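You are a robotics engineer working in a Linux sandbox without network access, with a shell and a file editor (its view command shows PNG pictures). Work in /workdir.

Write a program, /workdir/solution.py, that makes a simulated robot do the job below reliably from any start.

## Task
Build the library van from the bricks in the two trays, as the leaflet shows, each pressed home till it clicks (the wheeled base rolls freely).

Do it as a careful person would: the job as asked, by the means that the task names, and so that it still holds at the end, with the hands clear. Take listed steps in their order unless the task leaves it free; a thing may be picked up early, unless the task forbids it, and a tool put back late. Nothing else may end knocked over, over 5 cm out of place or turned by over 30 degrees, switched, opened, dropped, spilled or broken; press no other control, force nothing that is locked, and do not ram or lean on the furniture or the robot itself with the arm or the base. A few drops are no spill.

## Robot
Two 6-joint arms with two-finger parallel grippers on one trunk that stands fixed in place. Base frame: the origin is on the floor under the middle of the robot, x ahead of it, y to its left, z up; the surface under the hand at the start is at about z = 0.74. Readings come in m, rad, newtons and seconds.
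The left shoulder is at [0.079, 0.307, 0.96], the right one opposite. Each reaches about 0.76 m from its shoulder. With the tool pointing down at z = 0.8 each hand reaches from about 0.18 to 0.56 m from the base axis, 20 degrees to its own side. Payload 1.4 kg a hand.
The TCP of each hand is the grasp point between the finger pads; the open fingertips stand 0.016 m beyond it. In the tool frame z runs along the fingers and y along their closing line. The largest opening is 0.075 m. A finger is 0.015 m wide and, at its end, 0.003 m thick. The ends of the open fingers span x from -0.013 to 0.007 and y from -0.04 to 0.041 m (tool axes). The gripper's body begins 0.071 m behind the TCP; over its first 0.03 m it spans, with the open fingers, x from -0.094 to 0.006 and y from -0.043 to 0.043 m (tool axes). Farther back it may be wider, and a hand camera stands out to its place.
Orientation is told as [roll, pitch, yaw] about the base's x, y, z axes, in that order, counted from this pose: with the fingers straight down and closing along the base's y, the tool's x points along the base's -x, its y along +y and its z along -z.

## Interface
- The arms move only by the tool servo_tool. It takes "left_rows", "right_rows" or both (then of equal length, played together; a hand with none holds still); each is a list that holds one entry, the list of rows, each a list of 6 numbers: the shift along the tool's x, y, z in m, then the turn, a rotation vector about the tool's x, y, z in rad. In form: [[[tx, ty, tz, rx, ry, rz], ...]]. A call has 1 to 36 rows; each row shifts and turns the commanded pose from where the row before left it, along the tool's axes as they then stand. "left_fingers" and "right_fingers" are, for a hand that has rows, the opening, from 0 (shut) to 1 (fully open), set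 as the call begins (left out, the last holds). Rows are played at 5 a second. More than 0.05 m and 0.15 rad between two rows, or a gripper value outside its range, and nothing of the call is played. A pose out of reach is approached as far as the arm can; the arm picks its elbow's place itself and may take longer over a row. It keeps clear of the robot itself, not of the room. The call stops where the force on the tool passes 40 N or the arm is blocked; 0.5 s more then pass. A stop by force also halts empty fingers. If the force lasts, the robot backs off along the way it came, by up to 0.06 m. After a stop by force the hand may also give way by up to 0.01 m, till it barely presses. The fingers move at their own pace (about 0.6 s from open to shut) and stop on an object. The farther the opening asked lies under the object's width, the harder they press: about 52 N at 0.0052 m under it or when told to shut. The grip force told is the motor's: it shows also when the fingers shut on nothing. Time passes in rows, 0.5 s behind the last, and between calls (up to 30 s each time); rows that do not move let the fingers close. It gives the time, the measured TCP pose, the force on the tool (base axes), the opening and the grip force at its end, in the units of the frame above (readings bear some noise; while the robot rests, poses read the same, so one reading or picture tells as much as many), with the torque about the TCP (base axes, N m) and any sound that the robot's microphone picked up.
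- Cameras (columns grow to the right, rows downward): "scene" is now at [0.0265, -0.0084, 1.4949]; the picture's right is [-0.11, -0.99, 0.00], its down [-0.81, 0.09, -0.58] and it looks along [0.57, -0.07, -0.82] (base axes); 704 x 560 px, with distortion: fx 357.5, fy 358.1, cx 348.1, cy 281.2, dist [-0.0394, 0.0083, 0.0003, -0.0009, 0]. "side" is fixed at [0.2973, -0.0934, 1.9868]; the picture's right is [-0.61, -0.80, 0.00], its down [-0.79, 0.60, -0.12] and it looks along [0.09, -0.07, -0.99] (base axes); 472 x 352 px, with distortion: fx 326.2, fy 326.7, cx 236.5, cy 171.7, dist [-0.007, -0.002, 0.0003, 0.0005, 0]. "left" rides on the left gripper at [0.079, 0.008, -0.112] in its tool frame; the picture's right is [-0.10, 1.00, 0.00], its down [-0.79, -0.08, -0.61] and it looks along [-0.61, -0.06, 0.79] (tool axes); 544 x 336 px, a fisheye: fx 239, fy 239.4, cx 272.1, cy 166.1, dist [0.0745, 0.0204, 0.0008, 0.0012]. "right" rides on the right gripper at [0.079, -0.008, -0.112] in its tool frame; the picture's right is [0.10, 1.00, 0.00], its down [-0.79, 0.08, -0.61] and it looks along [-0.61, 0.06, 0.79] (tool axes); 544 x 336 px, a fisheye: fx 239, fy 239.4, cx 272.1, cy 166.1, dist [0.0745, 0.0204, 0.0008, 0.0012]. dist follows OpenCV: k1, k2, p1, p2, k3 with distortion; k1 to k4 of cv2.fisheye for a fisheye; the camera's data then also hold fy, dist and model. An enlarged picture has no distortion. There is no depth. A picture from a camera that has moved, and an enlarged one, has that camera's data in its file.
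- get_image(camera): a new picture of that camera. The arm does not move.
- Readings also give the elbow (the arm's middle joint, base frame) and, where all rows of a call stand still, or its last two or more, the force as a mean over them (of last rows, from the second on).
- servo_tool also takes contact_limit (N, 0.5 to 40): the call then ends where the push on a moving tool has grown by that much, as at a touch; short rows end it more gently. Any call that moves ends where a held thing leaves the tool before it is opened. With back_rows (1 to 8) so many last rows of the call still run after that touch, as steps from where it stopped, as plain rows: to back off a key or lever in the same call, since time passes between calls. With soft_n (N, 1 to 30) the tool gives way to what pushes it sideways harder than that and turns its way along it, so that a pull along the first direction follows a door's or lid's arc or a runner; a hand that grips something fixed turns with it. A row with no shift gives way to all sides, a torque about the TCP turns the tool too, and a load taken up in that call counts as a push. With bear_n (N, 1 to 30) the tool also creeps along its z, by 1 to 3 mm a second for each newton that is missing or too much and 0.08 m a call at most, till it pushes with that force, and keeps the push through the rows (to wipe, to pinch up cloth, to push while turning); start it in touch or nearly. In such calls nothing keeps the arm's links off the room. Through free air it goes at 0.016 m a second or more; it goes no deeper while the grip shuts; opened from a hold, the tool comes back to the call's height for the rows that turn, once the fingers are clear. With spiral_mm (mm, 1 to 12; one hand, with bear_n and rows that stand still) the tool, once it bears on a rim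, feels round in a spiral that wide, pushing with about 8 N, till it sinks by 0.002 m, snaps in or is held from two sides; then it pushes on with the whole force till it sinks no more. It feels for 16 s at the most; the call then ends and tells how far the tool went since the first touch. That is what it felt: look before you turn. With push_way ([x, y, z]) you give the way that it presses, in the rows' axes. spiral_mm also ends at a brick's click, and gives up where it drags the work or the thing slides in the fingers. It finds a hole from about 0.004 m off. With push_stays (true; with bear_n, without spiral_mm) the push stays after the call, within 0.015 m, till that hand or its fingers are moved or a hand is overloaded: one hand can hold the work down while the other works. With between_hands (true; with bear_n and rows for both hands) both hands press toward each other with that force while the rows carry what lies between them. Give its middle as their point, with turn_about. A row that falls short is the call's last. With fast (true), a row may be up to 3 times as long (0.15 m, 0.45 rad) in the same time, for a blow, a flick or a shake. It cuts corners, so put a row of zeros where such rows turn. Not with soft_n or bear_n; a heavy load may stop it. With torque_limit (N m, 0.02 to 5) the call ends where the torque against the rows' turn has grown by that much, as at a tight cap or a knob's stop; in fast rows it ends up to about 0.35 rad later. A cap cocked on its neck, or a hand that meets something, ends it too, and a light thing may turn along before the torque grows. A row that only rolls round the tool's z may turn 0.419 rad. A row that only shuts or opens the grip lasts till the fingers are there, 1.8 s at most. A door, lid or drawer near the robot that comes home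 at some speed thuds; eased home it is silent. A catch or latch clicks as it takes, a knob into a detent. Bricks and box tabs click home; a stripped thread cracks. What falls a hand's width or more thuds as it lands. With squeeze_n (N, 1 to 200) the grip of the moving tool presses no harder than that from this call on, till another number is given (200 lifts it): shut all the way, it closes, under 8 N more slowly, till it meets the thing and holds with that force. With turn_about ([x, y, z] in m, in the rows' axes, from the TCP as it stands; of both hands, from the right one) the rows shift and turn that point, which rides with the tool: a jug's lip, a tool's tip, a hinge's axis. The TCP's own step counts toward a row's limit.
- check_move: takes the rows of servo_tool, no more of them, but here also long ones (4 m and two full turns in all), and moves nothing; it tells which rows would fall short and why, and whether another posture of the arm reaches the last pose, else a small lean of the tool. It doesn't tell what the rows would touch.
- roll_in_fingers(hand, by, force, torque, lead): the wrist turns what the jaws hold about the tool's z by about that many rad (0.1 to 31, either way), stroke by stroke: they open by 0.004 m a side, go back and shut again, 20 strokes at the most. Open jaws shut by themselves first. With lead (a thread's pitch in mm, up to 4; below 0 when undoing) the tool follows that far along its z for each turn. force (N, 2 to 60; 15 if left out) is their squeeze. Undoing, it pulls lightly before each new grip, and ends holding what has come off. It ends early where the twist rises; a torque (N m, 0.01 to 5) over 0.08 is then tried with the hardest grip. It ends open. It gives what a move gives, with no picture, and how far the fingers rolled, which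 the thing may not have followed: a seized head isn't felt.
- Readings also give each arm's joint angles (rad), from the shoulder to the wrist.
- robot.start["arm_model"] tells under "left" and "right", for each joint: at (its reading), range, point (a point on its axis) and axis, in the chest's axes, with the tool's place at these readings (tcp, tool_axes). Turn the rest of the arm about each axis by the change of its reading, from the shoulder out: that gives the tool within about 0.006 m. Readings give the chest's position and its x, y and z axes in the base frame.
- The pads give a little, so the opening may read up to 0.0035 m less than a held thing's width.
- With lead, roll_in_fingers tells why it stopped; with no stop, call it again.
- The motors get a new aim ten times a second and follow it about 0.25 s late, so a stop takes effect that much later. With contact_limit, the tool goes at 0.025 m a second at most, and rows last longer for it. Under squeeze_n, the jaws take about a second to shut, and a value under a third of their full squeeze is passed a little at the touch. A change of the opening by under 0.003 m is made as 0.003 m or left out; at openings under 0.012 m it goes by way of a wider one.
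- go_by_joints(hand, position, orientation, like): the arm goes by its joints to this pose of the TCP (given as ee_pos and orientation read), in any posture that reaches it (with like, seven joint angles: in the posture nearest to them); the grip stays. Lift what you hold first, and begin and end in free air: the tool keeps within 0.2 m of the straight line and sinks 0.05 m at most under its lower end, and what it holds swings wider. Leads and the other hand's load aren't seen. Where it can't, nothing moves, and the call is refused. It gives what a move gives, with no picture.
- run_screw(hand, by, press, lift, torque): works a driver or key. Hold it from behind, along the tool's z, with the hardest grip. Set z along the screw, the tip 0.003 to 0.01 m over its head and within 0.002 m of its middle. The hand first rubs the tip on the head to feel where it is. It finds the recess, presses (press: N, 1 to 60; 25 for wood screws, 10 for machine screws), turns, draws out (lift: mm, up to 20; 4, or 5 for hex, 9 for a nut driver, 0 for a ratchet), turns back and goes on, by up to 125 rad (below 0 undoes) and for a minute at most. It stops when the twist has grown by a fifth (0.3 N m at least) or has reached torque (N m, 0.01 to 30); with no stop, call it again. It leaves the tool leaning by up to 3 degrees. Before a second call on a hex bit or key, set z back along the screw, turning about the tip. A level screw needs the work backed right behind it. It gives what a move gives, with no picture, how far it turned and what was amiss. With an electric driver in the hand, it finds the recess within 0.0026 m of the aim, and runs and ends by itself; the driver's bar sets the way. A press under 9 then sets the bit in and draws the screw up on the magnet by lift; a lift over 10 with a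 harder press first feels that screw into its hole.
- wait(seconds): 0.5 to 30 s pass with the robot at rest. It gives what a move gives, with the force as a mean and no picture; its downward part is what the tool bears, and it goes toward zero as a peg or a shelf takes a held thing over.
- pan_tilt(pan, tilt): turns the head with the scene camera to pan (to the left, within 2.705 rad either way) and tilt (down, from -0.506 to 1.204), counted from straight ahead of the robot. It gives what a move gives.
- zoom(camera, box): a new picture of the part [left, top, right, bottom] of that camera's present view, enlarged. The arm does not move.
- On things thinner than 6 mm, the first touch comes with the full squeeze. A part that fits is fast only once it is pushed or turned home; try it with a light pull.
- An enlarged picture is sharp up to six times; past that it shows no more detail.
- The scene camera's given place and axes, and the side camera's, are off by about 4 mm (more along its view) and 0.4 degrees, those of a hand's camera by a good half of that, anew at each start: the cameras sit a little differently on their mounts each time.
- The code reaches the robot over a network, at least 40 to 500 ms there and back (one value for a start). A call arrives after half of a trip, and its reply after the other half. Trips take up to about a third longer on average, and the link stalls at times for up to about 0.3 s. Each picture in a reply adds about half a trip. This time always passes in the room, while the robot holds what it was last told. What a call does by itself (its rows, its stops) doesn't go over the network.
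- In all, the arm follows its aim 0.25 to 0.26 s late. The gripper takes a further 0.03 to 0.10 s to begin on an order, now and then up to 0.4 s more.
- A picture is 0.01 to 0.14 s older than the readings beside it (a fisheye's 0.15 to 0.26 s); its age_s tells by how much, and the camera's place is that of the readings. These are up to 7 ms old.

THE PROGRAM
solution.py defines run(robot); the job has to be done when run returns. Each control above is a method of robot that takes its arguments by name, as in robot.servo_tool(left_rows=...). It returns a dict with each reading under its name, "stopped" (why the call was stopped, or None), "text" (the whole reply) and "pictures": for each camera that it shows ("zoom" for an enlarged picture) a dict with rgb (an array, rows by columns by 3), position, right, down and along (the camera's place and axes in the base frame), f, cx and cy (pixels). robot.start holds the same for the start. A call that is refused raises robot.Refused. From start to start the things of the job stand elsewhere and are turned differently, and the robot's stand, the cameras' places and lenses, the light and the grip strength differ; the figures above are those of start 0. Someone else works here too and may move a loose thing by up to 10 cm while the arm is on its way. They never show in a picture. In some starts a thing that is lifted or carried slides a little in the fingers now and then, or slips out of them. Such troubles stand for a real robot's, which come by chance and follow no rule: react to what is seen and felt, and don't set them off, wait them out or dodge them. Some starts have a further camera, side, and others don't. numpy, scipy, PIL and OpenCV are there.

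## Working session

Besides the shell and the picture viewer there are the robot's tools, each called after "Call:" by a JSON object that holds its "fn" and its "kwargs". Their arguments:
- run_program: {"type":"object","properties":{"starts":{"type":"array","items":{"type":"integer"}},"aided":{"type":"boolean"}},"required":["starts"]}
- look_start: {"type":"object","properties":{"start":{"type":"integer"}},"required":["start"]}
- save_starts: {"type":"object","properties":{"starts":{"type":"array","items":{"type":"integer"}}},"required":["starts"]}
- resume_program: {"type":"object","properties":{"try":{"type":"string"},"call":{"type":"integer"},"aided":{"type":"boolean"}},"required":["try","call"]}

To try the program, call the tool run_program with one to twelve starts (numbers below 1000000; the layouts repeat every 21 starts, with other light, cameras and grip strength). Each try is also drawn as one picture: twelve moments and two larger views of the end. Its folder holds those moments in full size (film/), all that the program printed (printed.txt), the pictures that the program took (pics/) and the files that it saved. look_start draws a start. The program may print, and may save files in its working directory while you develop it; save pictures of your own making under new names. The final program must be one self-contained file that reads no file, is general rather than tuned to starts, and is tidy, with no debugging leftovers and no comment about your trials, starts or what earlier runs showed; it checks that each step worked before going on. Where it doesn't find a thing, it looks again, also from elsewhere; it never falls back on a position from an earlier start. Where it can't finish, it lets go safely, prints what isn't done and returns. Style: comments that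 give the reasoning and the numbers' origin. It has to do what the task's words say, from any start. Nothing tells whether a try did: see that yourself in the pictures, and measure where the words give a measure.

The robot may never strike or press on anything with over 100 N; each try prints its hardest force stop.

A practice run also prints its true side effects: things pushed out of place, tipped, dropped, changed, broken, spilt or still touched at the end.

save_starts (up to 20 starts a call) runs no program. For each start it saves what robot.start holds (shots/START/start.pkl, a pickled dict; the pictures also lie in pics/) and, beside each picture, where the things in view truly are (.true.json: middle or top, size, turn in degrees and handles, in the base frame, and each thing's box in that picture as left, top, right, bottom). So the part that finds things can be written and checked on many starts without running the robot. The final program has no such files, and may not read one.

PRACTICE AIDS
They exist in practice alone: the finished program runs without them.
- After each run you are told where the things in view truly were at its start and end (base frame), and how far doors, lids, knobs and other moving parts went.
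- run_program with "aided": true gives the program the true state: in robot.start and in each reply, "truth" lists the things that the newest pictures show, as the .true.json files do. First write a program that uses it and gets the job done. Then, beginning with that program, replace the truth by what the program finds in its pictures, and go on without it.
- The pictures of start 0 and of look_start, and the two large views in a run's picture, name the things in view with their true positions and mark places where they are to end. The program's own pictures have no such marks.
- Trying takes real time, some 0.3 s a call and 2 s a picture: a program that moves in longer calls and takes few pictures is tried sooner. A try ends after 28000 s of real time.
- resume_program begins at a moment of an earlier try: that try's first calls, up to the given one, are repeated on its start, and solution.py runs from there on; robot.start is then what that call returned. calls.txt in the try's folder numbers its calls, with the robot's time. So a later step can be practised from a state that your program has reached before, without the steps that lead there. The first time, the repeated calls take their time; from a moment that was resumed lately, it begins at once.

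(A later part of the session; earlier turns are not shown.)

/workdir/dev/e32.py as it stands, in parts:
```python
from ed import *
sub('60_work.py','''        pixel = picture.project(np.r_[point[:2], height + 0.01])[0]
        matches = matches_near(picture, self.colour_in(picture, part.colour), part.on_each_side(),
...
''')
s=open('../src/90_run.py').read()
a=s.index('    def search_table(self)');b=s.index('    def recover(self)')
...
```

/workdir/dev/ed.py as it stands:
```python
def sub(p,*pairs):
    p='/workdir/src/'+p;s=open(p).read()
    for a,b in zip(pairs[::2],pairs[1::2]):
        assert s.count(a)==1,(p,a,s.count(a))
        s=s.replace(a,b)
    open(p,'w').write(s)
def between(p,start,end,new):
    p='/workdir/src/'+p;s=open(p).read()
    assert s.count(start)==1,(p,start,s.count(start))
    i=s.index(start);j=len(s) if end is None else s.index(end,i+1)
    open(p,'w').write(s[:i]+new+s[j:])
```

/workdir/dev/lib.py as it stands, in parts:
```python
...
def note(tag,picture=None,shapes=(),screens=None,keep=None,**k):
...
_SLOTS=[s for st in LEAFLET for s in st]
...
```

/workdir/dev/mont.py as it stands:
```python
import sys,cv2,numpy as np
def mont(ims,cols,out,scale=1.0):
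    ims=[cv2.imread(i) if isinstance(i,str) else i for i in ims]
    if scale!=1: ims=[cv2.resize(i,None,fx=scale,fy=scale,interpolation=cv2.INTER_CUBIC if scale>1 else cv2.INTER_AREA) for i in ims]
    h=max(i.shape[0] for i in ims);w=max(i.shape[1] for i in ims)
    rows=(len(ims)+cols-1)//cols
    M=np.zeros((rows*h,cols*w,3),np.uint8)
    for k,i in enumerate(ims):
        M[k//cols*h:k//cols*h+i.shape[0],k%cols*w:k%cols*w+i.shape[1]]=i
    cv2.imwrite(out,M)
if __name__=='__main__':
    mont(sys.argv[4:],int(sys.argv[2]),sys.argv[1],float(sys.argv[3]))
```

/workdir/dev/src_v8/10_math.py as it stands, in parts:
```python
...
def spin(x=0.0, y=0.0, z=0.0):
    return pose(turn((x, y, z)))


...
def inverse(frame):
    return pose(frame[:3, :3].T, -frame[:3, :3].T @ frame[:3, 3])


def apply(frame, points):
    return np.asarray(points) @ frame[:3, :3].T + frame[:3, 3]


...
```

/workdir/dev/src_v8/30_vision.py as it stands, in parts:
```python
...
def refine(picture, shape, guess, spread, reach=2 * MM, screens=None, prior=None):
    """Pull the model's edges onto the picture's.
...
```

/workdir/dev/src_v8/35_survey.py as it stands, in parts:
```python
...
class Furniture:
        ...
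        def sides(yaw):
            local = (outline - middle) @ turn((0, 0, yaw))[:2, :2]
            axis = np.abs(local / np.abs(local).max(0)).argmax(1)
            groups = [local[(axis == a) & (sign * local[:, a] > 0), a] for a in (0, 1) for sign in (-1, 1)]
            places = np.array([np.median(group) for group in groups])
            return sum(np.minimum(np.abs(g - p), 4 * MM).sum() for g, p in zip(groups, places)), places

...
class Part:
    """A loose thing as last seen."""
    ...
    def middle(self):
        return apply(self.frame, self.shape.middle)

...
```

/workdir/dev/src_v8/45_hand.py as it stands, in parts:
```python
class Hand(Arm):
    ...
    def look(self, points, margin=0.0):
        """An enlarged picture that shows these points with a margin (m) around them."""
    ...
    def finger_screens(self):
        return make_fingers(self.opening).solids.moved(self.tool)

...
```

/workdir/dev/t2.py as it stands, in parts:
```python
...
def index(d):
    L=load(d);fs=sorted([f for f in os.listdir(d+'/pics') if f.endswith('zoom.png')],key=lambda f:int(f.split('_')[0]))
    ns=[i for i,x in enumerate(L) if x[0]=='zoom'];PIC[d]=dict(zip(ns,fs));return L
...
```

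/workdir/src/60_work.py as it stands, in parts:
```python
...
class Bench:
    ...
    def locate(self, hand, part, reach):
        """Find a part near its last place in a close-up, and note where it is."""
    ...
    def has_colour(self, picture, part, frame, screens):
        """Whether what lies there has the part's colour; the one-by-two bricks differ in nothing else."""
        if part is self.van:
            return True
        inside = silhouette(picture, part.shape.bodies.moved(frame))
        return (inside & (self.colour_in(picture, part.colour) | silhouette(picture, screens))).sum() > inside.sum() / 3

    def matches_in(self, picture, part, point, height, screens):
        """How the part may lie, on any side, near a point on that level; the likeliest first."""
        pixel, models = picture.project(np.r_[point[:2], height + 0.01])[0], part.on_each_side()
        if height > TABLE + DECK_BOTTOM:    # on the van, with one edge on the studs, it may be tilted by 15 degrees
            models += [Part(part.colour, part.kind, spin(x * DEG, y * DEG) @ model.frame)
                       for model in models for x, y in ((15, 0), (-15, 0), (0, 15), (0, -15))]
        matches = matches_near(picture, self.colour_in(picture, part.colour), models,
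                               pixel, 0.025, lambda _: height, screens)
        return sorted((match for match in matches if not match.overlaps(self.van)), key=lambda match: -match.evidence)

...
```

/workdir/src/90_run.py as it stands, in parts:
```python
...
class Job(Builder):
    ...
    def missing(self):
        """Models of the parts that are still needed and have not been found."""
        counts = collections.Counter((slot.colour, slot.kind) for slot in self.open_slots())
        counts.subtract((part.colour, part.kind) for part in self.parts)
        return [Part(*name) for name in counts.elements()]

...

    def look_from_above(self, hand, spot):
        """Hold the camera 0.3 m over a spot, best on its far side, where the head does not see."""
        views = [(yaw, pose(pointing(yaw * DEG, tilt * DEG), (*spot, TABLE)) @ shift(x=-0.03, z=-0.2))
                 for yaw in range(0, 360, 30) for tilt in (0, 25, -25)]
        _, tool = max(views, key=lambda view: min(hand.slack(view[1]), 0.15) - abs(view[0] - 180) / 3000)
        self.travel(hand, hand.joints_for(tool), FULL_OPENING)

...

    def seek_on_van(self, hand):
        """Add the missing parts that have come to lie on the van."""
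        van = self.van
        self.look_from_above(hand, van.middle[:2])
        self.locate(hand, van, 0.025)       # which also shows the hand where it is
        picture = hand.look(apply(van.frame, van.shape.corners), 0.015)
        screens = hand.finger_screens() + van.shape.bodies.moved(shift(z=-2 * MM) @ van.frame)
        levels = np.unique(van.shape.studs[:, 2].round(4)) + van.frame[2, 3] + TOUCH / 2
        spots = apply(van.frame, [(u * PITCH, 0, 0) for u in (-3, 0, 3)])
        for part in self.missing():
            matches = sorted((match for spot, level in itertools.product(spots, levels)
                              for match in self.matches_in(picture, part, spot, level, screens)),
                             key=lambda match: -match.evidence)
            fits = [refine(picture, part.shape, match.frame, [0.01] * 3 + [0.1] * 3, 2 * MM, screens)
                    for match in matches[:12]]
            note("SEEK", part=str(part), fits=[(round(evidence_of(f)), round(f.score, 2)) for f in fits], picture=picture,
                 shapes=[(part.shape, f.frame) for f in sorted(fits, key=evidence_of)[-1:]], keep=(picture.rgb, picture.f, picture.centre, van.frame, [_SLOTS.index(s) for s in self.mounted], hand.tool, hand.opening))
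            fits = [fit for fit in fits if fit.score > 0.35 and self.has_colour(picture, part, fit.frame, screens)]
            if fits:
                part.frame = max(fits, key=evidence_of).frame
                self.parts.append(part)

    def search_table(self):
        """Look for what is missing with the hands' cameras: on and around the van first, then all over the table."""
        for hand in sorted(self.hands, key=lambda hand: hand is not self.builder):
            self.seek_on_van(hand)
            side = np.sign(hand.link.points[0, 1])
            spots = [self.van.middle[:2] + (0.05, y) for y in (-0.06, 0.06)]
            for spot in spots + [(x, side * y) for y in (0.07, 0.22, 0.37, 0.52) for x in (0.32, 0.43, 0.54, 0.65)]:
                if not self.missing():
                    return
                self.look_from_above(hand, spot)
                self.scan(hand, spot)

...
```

```bash
cd /workdir/dev && cat > e33.py <<'E'
from ed import *
sub('60_work.py','''        if height > TABLE + DECK_BOTTOM:    # on the van, with one edge on the studs, it may be tilted by 15 degrees
            models += [Part(part.colour, part.kind, spin(x * DEG, y * DEG) @ model.frame)
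                       for model in models for x, y in ((15, 0), (-15, 0), (0, 15), (0, -15))]
''','''        if height > TABLE + DECK_BOTTOM:    # among the van's studs it mostly lies tilted
            picture.level_spread = (5 * MM, 0.1)
            models += [Part(part.colour, part.kind, spin(x * DEG, y * DEG) @ model.frame)
                       for model in models for x, y in ((20, 0), (-20, 0), (0, 20), (0, -20))]
''')
sub('90_run.py','''    def look_from_above(self, hand, spot):
        """Hold the camera 0.3 m over a spot, best on its far side, where the head does not see."""
''','''    def look_from_above(self, hand, spot, best_yaw=180):
        """Hold the camera 0.3 m over a spot; at a yaw of 180 it is on the far side, where the head does not see."""
''','abs(view[0] - 180) / 3000','abs(view[0] - best_yaw) / 3000')
between('90_run.py','    def seek_on_van(self, hand):','    def search_table(self)','''    def seek_on_van(self, hand):
        """Add the missing parts that have come to lie on the van.

        In any one picture the van's own studs can pass for a part, so a find has to hold from three sides.
        """
        van, views = self.van, []
        for yaw in (60, 180, 300):
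            self.look_from_above(hand, van.middle[:2], yaw)
            self.locate(hand, van, 0.025)
            views.append((hand.look(apply(van.frame, van.shape.corners), 0.015), van.frame, hand.finger_screens()))
            note("VIEW", picture=views[-1][0], keep=(views[-1][0].rgb, views[-1][0].f, views[-1][0].centre, van.frame, [_SLOTS.index(s) for s in self.mounted], hand.tool, hand.opening, [(p.colour, p.kind) for p in self.missing()]))
        levels = np.unique(van.shape.studs[:, 2].round(4)) + van.frame[2, 3] + TOUCH / 2
        for part in self.missing():
            def agreement(place):
                return min(refine(picture, part.shape, frame @ place, [2 * MM] * 3 + [0.03] * 3, 2 * MM, fingers).score
                           * self.has_colour(picture, part, frame @ place, fingers)
                           for picture, frame, fingers in views)

            places = [inverse(frame) @ match.frame
                      for (picture, frame, fingers), u, level in itertools.product(views, (-3, 0, 3), levels)
                      for match in self.matches_in(picture, part, apply(frame, (u * PITCH, 0, 0)), level, fingers)[:8]]
            best = max(places, key=agreement, default=None)
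            note("SEEK", part=str(part), best=best, agreement=sorted([round(agreement(p), 2) for p in places])[::-1][:8],
                 picture=views[-1][0], shapes=[(part.shape, van.frame @ best)] if places else [])
            if places and agreement(best) > 0.3:
                part.frame = van.frame @ best
                self.parts.append(part)

''')
E
python e33.py; cd ..; python -c "
import sys; sys.path.insert(0,'dev')
import lib; print('ok')"
```

```text
ok
```

Call:
{"fn": "resume_program", "kwargs": {"try": "035_start144", "call": 360}}

```text
start 144: the program ran to its end; ended at 1858 s after 304 calls; force stops 0; side effects: none; picture: runs/041_start144/film.png
truly, at the start (base frame, m): black wheeled base middle [0.504, 0.009, 0.758], turned -73.0 degrees; teal two-by-four brick middle [0.477, -0.391, 0.758], turned -175.0 degrees; teal two-by-four brick middle [0.373, -0.088, 0.752], turned -139.0 degrees; teal two-by-four brick middle [0.4, 0.046, 0.752], turned -68.0 degrees; teal two-by-four sloped brick middle [0.285, -0.014, 0.752], turned -99.0 degrees; red one-by-two brick middle [0.619, 0.04, 0.752], turned 91.0 degrees; yellow one-by-two brick middle [0.333, 0.365, 0.758], turned -56.0 degrees; blue one-by-two brick middle [0.377, 0.155, 0.752], turned -127.0 degrees; green one-by-two brick middle [0.555, -0.336, 0.758], turned -135.0 degrees; purple one-by-two brick middle [0.425, -0.264, 0.758], turned -150.0 degrees; orange one-by-two brick middle [0.368, 0.255, 0.758], turned 17.0 degrees; white one-by-two window frame middle [0.656, -0.01, 0.761], turned 64.0 degrees; white one-by-two window frame middle [0.548, -0.4, 0.767], turned 87.0 degrees; white one-by-four window frame middle [0.565, -0.207, 0.767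], turned -6.0 degrees; white one-by-four window frame middle [0.379, -0.03, 0.761], turned -1.0 degrees; teal two-by-four building plate middle [0.646, 0.542, 0.745], turned 147.0 degrees
truly, at the end (base frame, m): black wheeled base middle [0.356, 0.126, 0.758], turned -125.0 degrees; teal two-by-four brick middle [0.365, 0.139, 0.784], turned -35.0 degrees; teal two-by-four brick middle [0.351, 0.091, 0.784], turned 55.0 degrees; teal two-by-four brick middle [0.325, 0.109, 0.784], turned 55.0 degrees; teal two-by-four sloped brick middle [0.383, 0.166, 0.784], turned 56.0 degrees; red one-by-two brick middle [0.334, 0.093, 0.803], turned 145.0 degrees; yellow one-by-two brick middle [0.269, 0.15, 0.748], turned -75.0 degrees; blue one-by-two brick middle [0.384, 0.314, 0.758], turned -105.0 degrees; green one-by-two brick middle [0.555, -0.336, 0.758], turned -135.0 degrees; purple one-by-two brick middle [0.425, -0.264, 0.758], turned -150.0 degrees; orange one-by-two brick middle [0.368, 0.255, 0.758], turned 17.0 degrees; white one-by-two window frame middle [0.656, -0.01, 0.761], turned 64.0 degrees; white one-by-two window frame middle [0.548, -0.4, 0.767], turned 87.0 degrees; white one-by-four window frame middle [0.565, -0.207, 0.767], turned -6.0 degrees; white one-by-four window frame middle [0.379, -0.03, 0.761], turned -1.0 degrees; teal two-by-four building plate middle [0.646, 0.542, 0.745], turned 147.0 degrees
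Starting the step anew: the yellow brick 1x2 is not in the fingers.
Starting the step anew: the yellow brick 1x2 is not in the fingers.
Starting the step anew: the yellow brick 1x2 lies otherwise than was thought.
Starting the step anew: the yellow brick 1x2 is not in the fingers.
Starting the step anew: the yellow brick 1x2 is not in the fingers.
Starting the step anew: the yellow brick 1x2 lies otherwise than was thought.
Starting the step anew: the right hand does not get to the yellow brick 1x2.
Starting the step anew: the yellow brick 1x2 lies otherwise than was thought.
Starting the step anew: the yellow brick 1x2 is not where it was.
Not done: the yellow brick 1x2 at (-1.5, 0) is not mounted.
Not done: the blue brick 1x2 at (-0.5, 0) is not mounted.
Not done: the green brick 1x2 at (-2.5, 0) is not mounted.
Not done: the purple brick 1x2 at (-1.5, 0) is not mounted.
Not done: the orange brick 1x2 at (-0.5, 0) is not mounted.
Not done: the white window 1x2 at (1, 1.5) is not mounted.
Not done: the white window 1x2 at (1, -1.5) is not mounted.
Not done: the white window 1x4 at (2.5, 0) is not mounted.
Not done: the white window 1x4 at (-3.5, 0) is not mounted.
Not done: the teal plate 2x4 at (-2, 1) is not mounted.
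Not done: the teal plate 2x4 at (-2, -1) is not mounted.
Not done: the white plate 3x4 at (1.5, 0) is not mounted.
Not done: the yellow slope 2x2 at (-1, 0) is not mounted.
Not done: the orange round 1x1 at (1.5, -0.5) is not mounted.
Not done: the yellow slope 2x2 at (-3, 0) is not mounted.
```

```bash
cd /workdir && grep -v "travel\|  above\|SEARCH\| ck \|VIEW" runs/041_start144/notes.txt | cut -c1-190
```

```text
360 PICK hand=left part=yellow brick 1x2 cost=0.317 reach=0.286
362 locate hand=left part=yellow brick 1x2 score=0.649 miss=[0.9 2.7 -1.3 0.0 -0.0 0.2]
364 locate hand=left part=yellow brick 1x2 score=0.533 miss=[0.9 -1.3 1.1 -0.3 0.0 0.1]
365   at grip miss=[0.1 -0.7 -0.1 0.3 0.1 0.1] force=[0 -0.3 0.1]
366   shut miss=[0.1 -0.7 -0.1 0.3 0.1 0.1] force=[-1.1 -0.1 -0.5] opening=0.0307
368 hold score=0.509 miss=[0.3 0.4 -0.2 -0.1 -0.1 -0.3] opening=0.0307 hold=[1.6 -0.0 26.3 127.2 127.2 0.1]
370 hold score=0.565 miss=[-0.0 0.2 0.2 -0.2 0.0 -0.0] opening=0.0307 hold=[2.0 0.3 26.5 126.8 127.4 0.1]
371 locate hand=left part=black base score=0.567 miss=[2.9 -0.8 0.3 -0.1 -0.1 0.1]
375 TROUBLE what=the yellow brick 1x2 is not in the fingers
379 locate hand=left part=black base score=0.51 miss=[-2.9 -1.4 1.3 -0.2 0.3 -0.0]
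383 locate hand=left part=black base score=0.466 miss=[3.3 1.0 -0.3 0.0 -0.7 -0.3]
386 locate hand=left part=black base score=0.499 miss=[-2.8 0.8 -0.2 0.2 0.3 -0.3]
387 SEEK part=yellow brick 1x2 best=[-4.8 1.4 73.9 109.3 109.6 29.8] agreement=[np.float64(0.37), np.float64(0.3), np.float64(0.3), np.float64(0.3), np.float64(0.26), np.float64(0.25), np.fl
397 SURVEY missing=[] lying=['yellow brick 1x2']
397 PICK hand=left part=yellow brick 1x2 cost=0 reach=0.349
399 locate hand=left part=yellow brick 1x2 score=0.534 miss=[0.7 -2.3 1.2 -10.0 0.8 0.5]
401 locate hand=left part=yellow brick 1x2 score=0.477 miss=[0.1 -0.6 -0.7 -0.2 -0.0 0.3]
402   at grip miss=[3.3 1.8 -0.3 0.2 0.3 -0.2] force=[0.5 -1.7 -0.7]
403   at grip miss=[1.3 0.6 1.5 -0.1 0.2 -0.2] force=[0 0.7 -1.3]
404   shut miss=[1.3 0.6 1.5 -0.1 0.2 -0.2] force=[-0.7 1.4 0.1] opening=0.0307
406 hold score=0.432 miss=[0.0 0.1 2.2 -1.0 0.3 0.4] opening=0.0307 hold=[-2.0 -0.0 5.5 0.2 -0.2 -90.0]
406 PUT hand=left part=yellow brick 1x2 at=[296.0 15.0 763.5 0.0 180.0 0.0]
408 hold score=0.415 miss=[-0.1 0.2 -0.3 0.4 -0.2 -0.1] opening=0.0307 hold=[-1.9 -0.0 7.7 -0.4 0.9 -89.6]
409   down miss=[-0.4 1.3 1.9 -0.4 -0.1 0.4] force=[-1.1 0.5 0.2]
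412 locate hand=left part=yellow brick 1x2 score=0.469 miss=[-0.2 -0.1 5.6 -0.1 -0.2 2.4]
412 PICK hand=right part=yellow brick 1x2 cost=1.5 reach=0.394
415 locate hand=right part=yellow brick 1x2 score=0.443 miss=[0.2 3.6 -1.2 -0.4 -0.1 -0.3]
417 locate hand=right part=yellow brick 1x2 score=0.443 miss=[-0.6 0.6 -2.0 0.8 -0.3 -0.2]
419 locate hand=right part=yellow brick 1x2 score=0.365 miss=[0.8 -0.2 0.9 0.3 0.1 -0.1]
421 locate hand=right part=yellow brick 1x2 score=0.395 miss=[-0.6 0.2 -0.2 0.1 -0.1 0.2]
422   at grip miss=[-1.3 -1.1 0.3 -0.2 -0.3 -0.5] force=[1.1 0.2 -0.5]
423   shut miss=[-1.3 -1.1 0.3 -0.2 -0.3 -0.5] force=[1.2 0.1 -0.6] opening=0.031
425 hold score=0.487 miss=[-0.0 -0.9 -0.7 -0.7 0.5 0.5] opening=0.031 hold=[-2.3 0.0 6.6 35.4 35.4 84.9]
425 PUT hand=right part=yellow brick 1x2 at=[298.5 -26.4 749.8 -95.7 -10.1 9.4]
428 hold score=0.498 miss=[0.1 0.4 0.1 0.0 0.1 -0.6] opening=0.031 hold=[-2.3 -0.0 5.5 34.7 35.1 85.7]
429   down miss=[8.6 1.2 -6.3 0.5 1.2 -0.1] force=[-4 -4.3 15.6]
432 locate hand=right part=yellow brick 1x2 score=0.524 miss=[-1.4 -0.7 -2.9 0.0 2.5 0.1]
432 PICK hand=left part=yellow brick 1x2 cost=1.5 reach=0.394
435 locate hand=left part=yellow brick 1x2 score=0.433 miss=[7.3 -0.3 -5.5 -0.1 -0.8 -0.2]
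437 locate hand=left part=yellow brick 1x2 score=0.357 miss=[-0.9 -0.4 -0.8 0.1 0.4 -0.0]
439 locate hand=left part=yellow brick 1x2 score=0.379 miss=[0.1 0.7 0.9 0.1 -0.0 0.1]
441 locate hand=left part=yellow brick 1x2 score=0.386 miss=[0.3 -0.8 -0.3 0.0 -0.4 -0.2]
443 locate hand=left part=yellow brick 1x2 score=0.393 miss=[0.4 -0.2 -0.1 -0.0 0.2 0.0]
444   at grip miss=[-2.8 2.6 -0.5 -0.7 -0.1 0.2] force=[0.8 0 -0.1]
445   shut miss=[-2.8 2.6 -0.5 -0.7 -0.1 0.2] force=[2.9 -1.5 -0.1] opening=0.031
447 hold score=0.389 miss=[0.2 0.6 1.9 0.4 -0.2 0.9] opening=0.031 hold=[-2.1 0.0 19.8 100.9 100.9 41.7]
447 PUT hand=left part=yellow brick 1x2 at=[461.4 76.2 740.8 -1.5 -8.4 160.0]
450 hold score=0.424 miss=[-0.2 0.2 -1.2 -0.6 -0.0 -0.1] opening=0.0307 hold=[-0.4 0.2 18.8 102.1 100.4 41.6]
451   down miss=[1.9 -2.2 -3.1 0.1 0.0 -0.0] force=[-0.3 1.3 2.6]
454 locate hand=left part=yellow brick 1x2 score=0.35 miss=[-0.7 1.2 2.9 0.2 -0.8 -3.9]
454 PICK hand=left part=yellow brick 1x2 cost=0.317 reach=0.462
456 locate hand=left part=yellow brick 1x2 score=0.421 miss=[-2.5 -3.1 0.8 -0.6 0.8 0.3]
458 locate hand=left part=yellow brick 1x2 score=0.401 miss=[0.5 -0.1 0.8 0.0 0.1 -0.0]
460 locate hand=left part=yellow brick 1x2 score=0.41 miss=[0.1 0.6 -0.5 0.1 -0.0 -0.1]
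461   at grip miss=[0.3 -1.3 0.2 0.3 -0.2 -0.2] force=[-0.6 -0.7 -0.4]
462   shut miss=[0.3 -1.3 0.2 0.3 -0.2 -0.2] force=[0.4 -0.2 0.4] opening=0.031
464 hold score=0.41 miss=[0.3 -0.3 0.5 -0.1 -0.1 -0.5] opening=0.031 hold=[1.6 -0.0 26.0 -127.2 -127.2 0.2]
466 hold score=0.398 miss=[0.1 0.1 0.1 0.2 -0.2 0.1] opening=0.031 hold=[1.3 0.3 25.4 126.7 127.8 -0.2]
467 locate hand=left part=black base score=0.544 miss=[-1.1 1.9 0.8 -0.1 0.4 -2.5]
471 TROUBLE what=the yellow brick 1x2 is not in the fingers
475 locate hand=left part=black base score=0.611 miss=[-1.0 -3.0 -0.0 -0.3 0.1 0.9]
479 locate hand=left part=black base score=0.549 miss=[-1.2 -0.5 0.0 -0.1 -0.2 -0.1]
482 locate hand=left part=black base score=0.579 miss=[-0.0 1.2 -1.0 0.3 0.1 -0.1]
483 SEEK part=yellow brick 1x2 best=[-40.6 23.6 66.8 7.5 69.4 -3.1] agreement=[np.float64(0.0), np.float64(0.0), np.float64(0.0), np.float64(0.0), np.float64(0.0), np.float64(0.0), np.float6
493 SURVEY missing=[] lying=[]
493 PICK hand=left part=yellow brick 1x2 cost=0.833 reach=0.534
495 locate hand=left part=yellow brick 1x2 score=0.573 miss=[2.8 -7.3 6.0 -89.7 -0.6 0.4]
495 TROUBLE what=the yellow brick 1x2 lies otherwise than was thought
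495 PICK hand=left part=yellow brick 1x2 cost=1.5 reach=0.533
497 locate hand=left part=yellow brick 1x2 score=0.59 miss=[-2.2 -0.2 -3.5 -0.1 0.5 -0.1]
499 locate hand=left part=yellow brick 1x2 score=0.582 miss=[1.5 -1.9 1.7 -0.3 0.3 0.0]
500   at grip miss=[-0.4 -0.4 -0.8 -0.4 -0.2 -0.3] force=[-3 1.8 -0.8]
501   shut miss=[-0.4 -0.4 -0.8 -0.4 -0.2 -0.3] force=[0.4 -0.4 0.8] opening=0.031
503 hold score=0.52 miss=[0.2 0.1 0.7 -0.1 0.3 -0.0] opening=0.031 hold=[-4.5 0.0 20.1 100.9 100.9 41.6]
503 PUT hand=left part=yellow brick 1x2 at=[446.5 46.1 740.8 -1.5 -7.7 155.8]
506 hold score=0.563 miss=[-0.4 0.2 -1.1 -0.3 0.7 0.2] opening=0.031 hold=[-4.0 0.2 19.7 100.8 101.1 41.9]
507   down miss=[-0.7 -2.7 -0.3 0.7 -0.3 0.6] force=[-1.3 0.2 0.1]
510 locate hand=left part=yellow brick 1x2 score=0.613 miss=[0.3 0.1 -1.9 0.4 -0.4 1.2]
510 PICK hand=left part=yellow brick 1x2 cost=0.317 reach=0.465
513 locate hand=left part=yellow brick 1x2 score=0.629 miss=[-2.0 -1.4 -1.9 -0.0 -0.1 -0.3]
515 locate hand=left part=yellow brick 1x2 score=0.549 miss=[-1.1 -0.4 2.3 0.2 0.2 0.0]
517 locate hand=left part=yellow brick 1x2 score=0.561 miss=[0.4 0.0 -0.1 0.0 -0.1 -0.2]
518   at grip miss=[0.7 1.7 -1.6 -0.4 -0.1 -0.3] force=[0.6 -1.6 0.2]
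519   shut miss=[0.7 1.7 -1.6 -0.4 -0.1 -0.3] force=[0.5 -0.5 0.3] opening=0.0307
521 hold score=0.512 miss=[-0.1 -0.1 -0.1 -0.0 -0.3 -0.3] opening=0.0307 hold=[1.1 0.0 27.8 127.2 -127.2 -0.1]
524 hold score=0.516 miss=[0.0 0.1 0.2 -0.0 -0.1 -0.0] opening=0.0307 hold=[1.2 0.1 27.9 -126.7 -127.4 -0.3]
525 locate hand=left part=black base score=0.553 miss=[-3.2 0.3 -0.5 0.3 0.5 -0.7]
529 TROUBLE what=the yellow brick 1x2 is not in the fingers
533 locate hand=left part=black base score=0.531 miss=[0.9 -0.4 -0.3 -0.3 -0.2 -0.1]
537 locate hand=left part=black base score=0.488 miss=[0.8 -0.1 0.7 0.4 -0.2 0.3]
540 locate hand=left part=black base score=0.512 miss=[-0.2 0.1 0.2 -0.3 -0.0 -0.3]
541 SEEK part=yellow brick 1x2 best=[-1.4 10.0 55.4 0.0 0.4 56.9] agreement=[np.float64(0.64), np.float64(0.64), np.float64(0.64), np.float64(0.64), np.float64(0.64), np.float64(0.63), np.fl
551 SURVEY missing=[] lying=[]
551 PICK hand=left part=yellow brick 1x2 cost=0 reach=0.338
553 locate hand=left part=yellow brick 1x2 score=0.617 miss=[-0.4 -0.3 0.8 0.0 0.3 0.5]
555 locate hand=left part=yellow brick 1x2 score=0.569 miss=[0.1 -0.3 -0.1 -0.1 0.1 -0.1]
557 locate hand=left part=yellow brick 1x2 score=0.627 miss=[0.3 0.2 -0.6 0.1 -0.1 0.1]
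558   at grip miss=[-0.9 1.3 -0.5 -0.3 -0.2 -0.1] force=[0.4 0.2 -0.1]
559   shut miss=[-0.9 1.3 -0.5 -0.3 -0.2 -0.1] force=[0.4 -0.9 0.1] opening=0.0146
561 hold score=0.503 miss=[-0.3 -0.4 -0.1 -0.0 -0.0 0.2] opening=0.0146 hold=[0.3 0.0 26.7 180.0 -0.0 -0.3]
561 PUT hand=left part=yellow brick 1x2 at=[296.0 15.0 740.0 0.0 0.0 90.0]
563 hold score=0.476 miss=[-0.3 0.1 -0.5 0.1 0.1 -0.2] opening=0.0146 hold=[0.0 0.4 26.8 180.0 -0.3 -0.3]
564   down miss=[-0.9 1.8 -0.0 -0.2 -0.1 -0.1] force=[0.6 -1.5 1.9]
567 locate hand=left part=yellow brick 1x2 score=0.62 miss=[0.7 0.4 -0.9 -0.3 0.3 -0.3]
567 PICK hand=left part=yellow brick 1x2 cost=0 reach=0.371
569 locate hand=left part=yellow brick 1x2 score=0.613 miss=[1.0 -0.0 -0.7 0.2 -0.2 0.1]
571 locate hand=left part=yellow brick 1x2 score=0.511 miss=[-0.5 -0.8 1.8 0.2 0.2 -0.1]
573 locate hand=left part=yellow brick 1x2 score=0.546 miss=[1.2 -0.6 -0.3 -0.1 -0.0 0.2]
574   at grip miss=[-0.4 0.6 0.1 -0.3 0.1 0.1] force=[-1 2 0.6]
575   shut miss=[-0.7 0.0 0.1 -0.3 0.1 0.1] force=[0.3 0.3 0.1] opening=0.0146
577 hold score=0.442 miss=[-1.1 -0.3 -0.6 -0.0 0.3 0.0] opening=0.0146 hold=[-0.1 0.0 26.1 180.0 0.0 0.2]
577 PUT hand=left part=yellow brick 1x2 at=[311.0 0.0 740.0 -0.0 -0.0 -135.0]
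579 hold score=0.464 miss=[0.0 0.0 0.1 -0.0 0.2 -0.0] opening=0.0146 hold=[-1.2 0.3 26.7 180.0 -0.0 0.6]
580   down miss=[0.4 -0.9 0.1 0.1 -0.1 0.1] force=[-1.1 0.2 1.8]
583 locate hand=left part=yellow brick 1x2 score=0.661 miss=[0.8 -0.4 -0.9 -0.1 0.1 -0.3]
583 PICK hand=left part=yellow brick 1x2 cost=0.317 reach=0.392
585 locate hand=left part=yellow brick 1x2 score=0.713 miss=[-1.7 0.5 1.3 0.4 0.2 0.5]
587 locate hand=left part=yellow brick 1x2 score=0.636 miss=[0.0 -0.1 -0.0 -0.1 0.1 -0.1]
589 locate hand=left part=yellow brick 1x2 score=0.645 miss=[0.8 -0.2 -0.1 -0.0 -0.1 -0.1]
591 locate hand=left part=yellow brick 1x2 score=0.632 miss=[-0.3 -0.2 0.1 -0.0 -0.0 0.0]
592   at grip miss=[-2.9 -0.3 -0.3 -0.2 -0.4 -0.2] force=[0.6 -1.4 0.5]
593   shut miss=[-2.9 -0.3 -0.3 -0.2 -0.4 -0.2] force=[0.6 -0.6 0] opening=0.0305
595 hold score=0.609 miss=[-0.1 0.8 -0.3 0.5 -0.7 -0.4] opening=0.0305 hold=[4.8 0.0 26.5 127.1 -127.1 -0.5]
598 hold score=0.607 miss=[-0.0 0.2 0.2 -0.0 0.2 -0.2] opening=0.0305 hold=[4.0 0.1 26.8 -126.6 -127.4 -0.8]
599 locate hand=left part=black base score=0.569 miss=[4.7 0.5 -0.3 -0.4 0.2 -3.5]
603 TROUBLE what=the yellow brick 1x2 is not in the fingers
607 locate hand=left part=black base score=0.621 miss=[2.3 1.3 0.2 -0.1 0.2 0.6]
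611 locate hand=left part=black base score=0.551 miss=[-0.0 -0.7 0.6 -0.2 -0.4 -0.2]
614 locate hand=left part=black base score=0.584 miss=[-1.8 0.9 -0.6 0.4 0.3 -0.2]
615 SEEK part=yellow brick 1x2 best=[-40.7 -22.2 76.1 174.4 17.7 28.8] agreement=[np.float64(0.0), np.float64(0.0), np.float64(0.0), np.float64(0.0), np.float64(0.0), np.float64(0.0), np.flo
625 SURVEY missing=[] lying=[]
625 PICK hand=left part=yellow brick 1x2 cost=0.5 reach=0.26
627 locate hand=left part=yellow brick 1x2 score=0.729 miss=[-2.9 13.2 7.2 90.0 -0.8 -1.0]
627 TROUBLE what=the yellow brick 1x2 lies otherwise than was thought
627 PICK hand=right part=yellow brick 1x2 cost=0.5 reach=0.497
630 locate hand=right part=yellow brick 1x2 score=0.588 miss=[3.0 2.0 7.3 -0.4 -0.2 0.5]
632 locate hand=right part=yellow brick 1x2 score=0.605 miss=[1.6 -0.2 -2.0 -0.2 0.3 0.2]
634 locate hand=right part=yellow brick 1x2 score=0.626 miss=[0.1 0.3 0.5 -0.1 -0.1 0.0]
635   at grip miss=[-1.5 3.3 -27.2 -0.5 -0.4 -0.1] force=[0 1.5 1.3]
636   at grip miss=[-1.4 3.3 -26.9 -0.6 -0.4 -0.1] force=[-1.5 -3.4 0.8]
637   at grip miss=[-1.4 3.3 -26.9 -0.6 -0.4 -0.1] force=[-1.4 -4.7 1]
638   at grip miss=[-1.4 3.3 -26.9 -0.6 -0.4 -0.1] force=[-2 -3.4 0.5]
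639 TROUBLE what=the right hand does not get to the yellow brick 1x2
651 SURVEY missing=[] lying=[]
651 PICK hand=left part=yellow brick 1x2 cost=0.5 reach=0.26
653 locate hand=left part=yellow brick 1x2 score=0.668 miss=[-2.9 12.5 6.8 90.2 0.5 0.3]
653 TROUBLE what=the yellow brick 1x2 lies otherwise than was thought
653 PICK hand=right part=yellow brick 1x2 cost=2.64 reach=0.498
656 locate hand=right part=yellow brick 1x2 score=0.614 miss=[0.2 0.9 4.2 -0.4 0.3 0.4]
658 locate hand=right part=yellow brick 1x2 score=0.603 miss=[0.1 -0.0 -2.1 -0.0 -0.0 -0.2]
660 locate hand=right part=yellow brick 1x2 score=0.127 miss=[0.3 1.0 -1.0 0.7 0.4 0.0]
661 locate hand=right part=yellow brick 1x2 score=0.183 miss=[16.1 22.0 16.9 -0.0 -14.7 0.2]
661 TROUBLE what=the yellow brick 1x2 is not where it was
```

```bash
cd /workdir/runs/041_start144/fits; python /workdir/dev/mont.py /tmp/m.png 4 0.75 0380.jpg 0384.jpg 0387.jpg 0399.jpg 0412.jpg 0432.jpg 0456.jpg 0466.jpg 0627.jpg 0634.jpg 0658.jpg 0660.jpg
```

```text
(no output)
```

View /tmp/m.png

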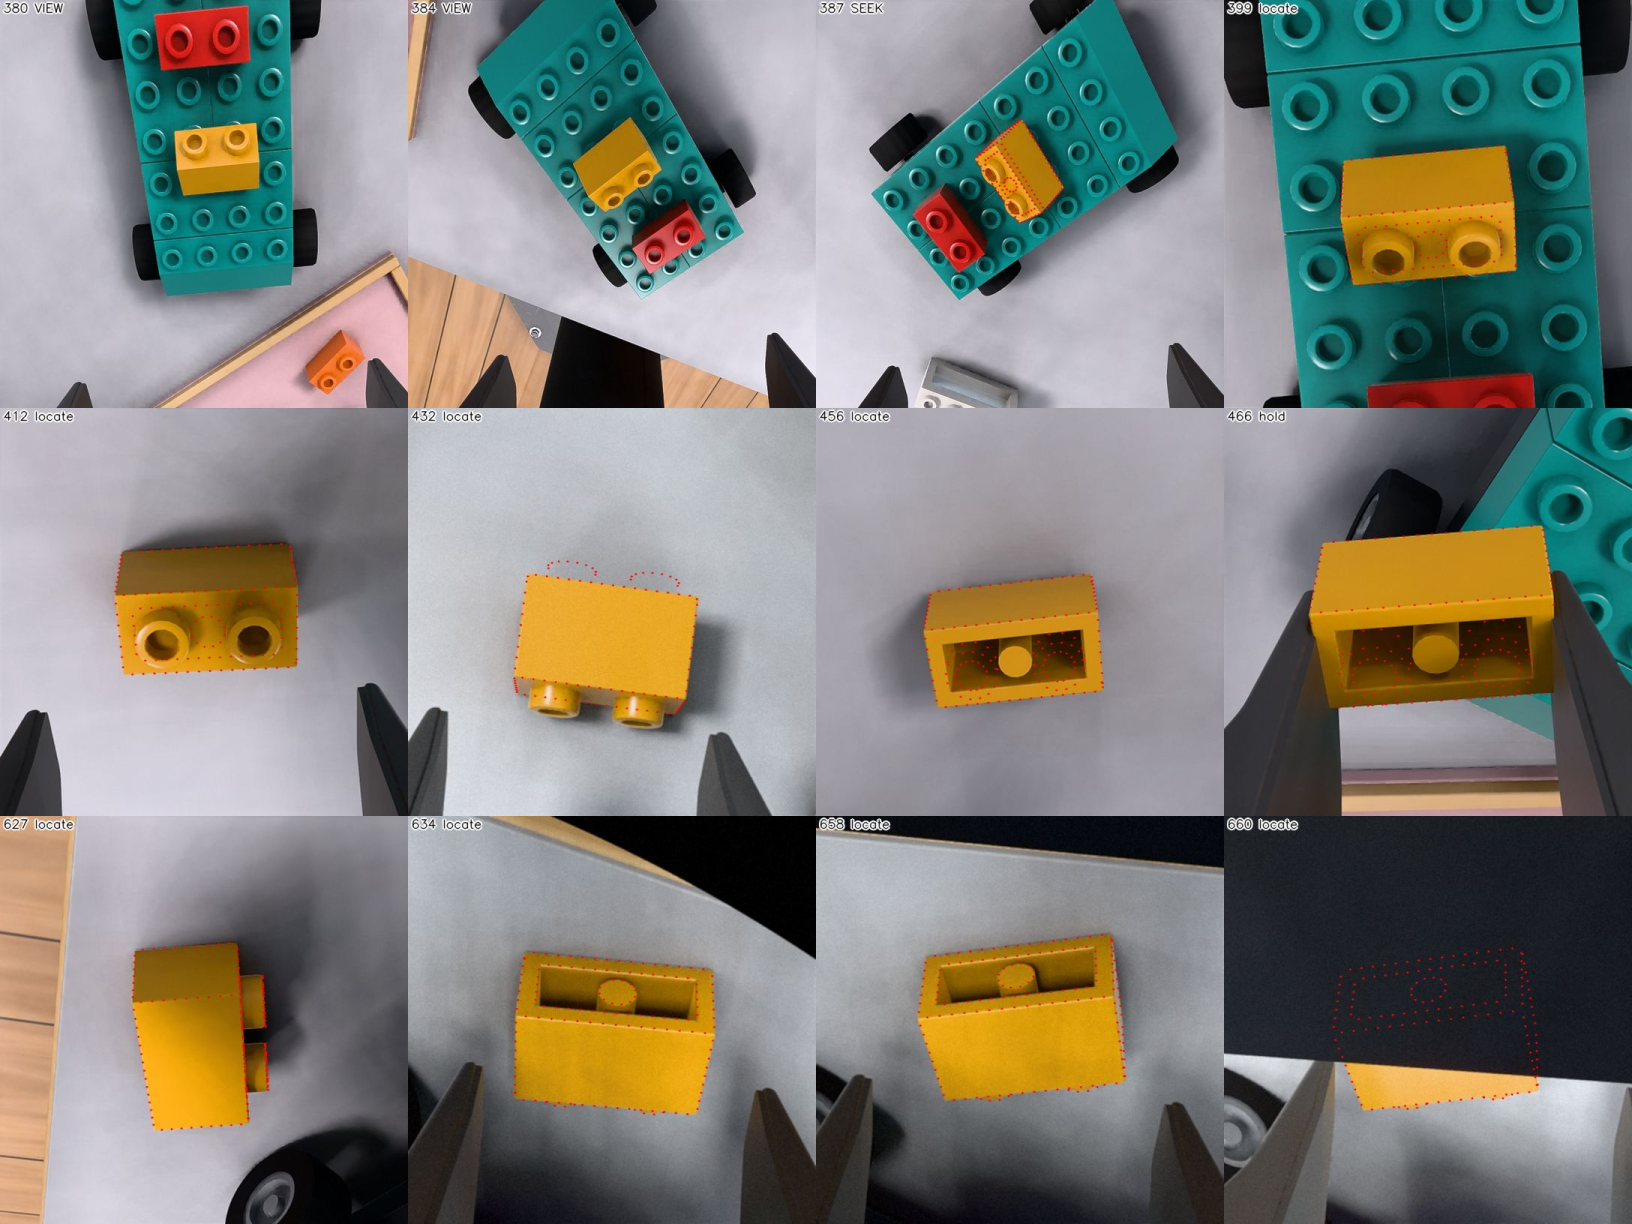

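```bash
cd /workdir/runs/041_start144; ls pics | tail -8 | tr '\n' ' '; ls film | tr '\n' ' '; ls ../035_start144/pics | wc -l; ls ../035_start144/fits | wc -l; cat /workdir/dev/spy.py; cat /workdir/dev/pr.py | head -30; grep -n "^6[35][0-9]" notes.txt | grep -v locate | cut -c1-160
```

```text
719_zoom.json 719_zoom.png 721_zoom.json 721_zoom.png 723_zoom.json 723_zoom.png 724_zoom.json 724_zoom.png 00_858s.png 01_906s.png 02_1018s.png 03_1072s.png 04_1133s.png 05_1198s.png 06_1365s.png 07_1450s.png 08_1529s.png 09_1610s.png 10_1818s.png 11_1858s.png 930
446
"""dev only: logs every call and reply"""
import pickle,time,numpy as np
class Spy:
    def __init__(s,robot):
        s._r=robot;s.start=robot.start;s.Refused=robot.Refused;s.log=[];s._f=open('log.pkl','ab');s.n=0
        s._put(('start',{},s._strip(robot.start)))
    def _strip(s,r):
        o={k:v for k,v in r.items() if k!='pictures'}
        o['pictures']={c:{k:v for k,v in p.items() if k!='rgb'} for c,p in r.get('pictures',{}).items()}
        return o
    def _put(s,x): pickle.dump(x,s._f);s._f.flush()
    def note(s,tag,**k): s._put(('note',tag,k))
    def __getattr__(s,name):
        f=getattr(s._r,name)
        def g(**k):
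            s.n+=1
            r=f(**k);s.last=r;s._put((name,k,s._strip(r)));return r
        return g
def load(d):
    o=[]
    with open(d+'/log.pkl','rb') as f:
        while 1:
            try:o.append(pickle.load(f))
            except EOFError:return o
import sys,re
for d in sys.argv[1:]:
    print('==',d);row=''
    for l in open(d+'/notes.txt'):
        w=l.split();n=w[0];t=w[1]
        if t=='MOUNT':
            if row: print(row)
            row='%s %s:'%(n,l.split('slot=')[1].strip().replace('brick ','').replace(' at ',''));pressed=False
        elif t=='press': row+=' %.0fN'%float(l.split()[-1].strip(']'));pressed=True
        elif t=='measure' and row and pressed:
            v=re.search(r'seen=\[([^]]*)\]',l)[1].split();row+='(%s %s %s)'%tuple(v[:3]);pressed=False
        elif t=='HEARD': row+=' *'+l.split('what=')[1].strip().replace('click','C').replace('pop','POP').replace(', ','')
        elif t=='MISSED': row+=' MISS'
        elif t=='SEATED': row+=' |'+n
        elif t=='FINISH': row+=' F'+('' if l.split('slot=')[1].split(' at')[0].replace('brick ','') in row.split(':')[0] else '['+l.split('slot=')[1].split(' at')[0]+']')
        elif t=='LATCHED': row+=' ='+l.split('left=')[1].strip()
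        elif t in('TROUBLE','STOPPED'): row+='\n   !! '+l.strip()[:130]
        if t not in('press','HEARD','measure'): pressed=False
    print(row)
226:632   above miss=[-2.2 -2.3 -26.7 0.2 0.3 -0.1] room=3.04
228:634   above miss=[0.2 0.9 -27.5 0.0 0.0 -0.3] room=3.04
229:635   at grip miss=[-1.5 3.3 -27.2 -0.5 -0.4 -0.1] force=[0 1.5 1.3]
230:636   at grip miss=[-1.4 3.3 -26.9 -0.6 -0.4 -0.1] force=[-1.5 -3.4 0.8]
231:637   at grip miss=[-1.4 3.3 -26.9 -0.6 -0.4 -0.1] force=[-1.4 -4.7 1]
232:638   at grip miss=[-1.4 3.3 -26.9 -0.6 -0.4 -0.1] force=[-2 -3.4 0.5]
233:639 TROUBLE what=the right hand does not get to the yellow brick 1x2
234:639 ck cpu=315
236:651 SURVEY missing=[] lying=[]
237:651 PICK hand=left part=yellow brick 1x2 cost=0.5 reach=0.26
238:651 travel hand=left route=1 room=25.8
240:653 TROUBLE what=the yellow brick 1x2 lies otherwise than was thought
241:653 ck cpu=344
242:653 PICK hand=right part=yellow brick 1x2 cost=2.64 reach=0.498
243:653 travel hand=left route=1 room=25.9
244:654 travel hand=right route=2 room=20.8
247:658   above miss=[-4.0 -1.2 -30.4 0.1 0.1 0.1] room=2.79
```

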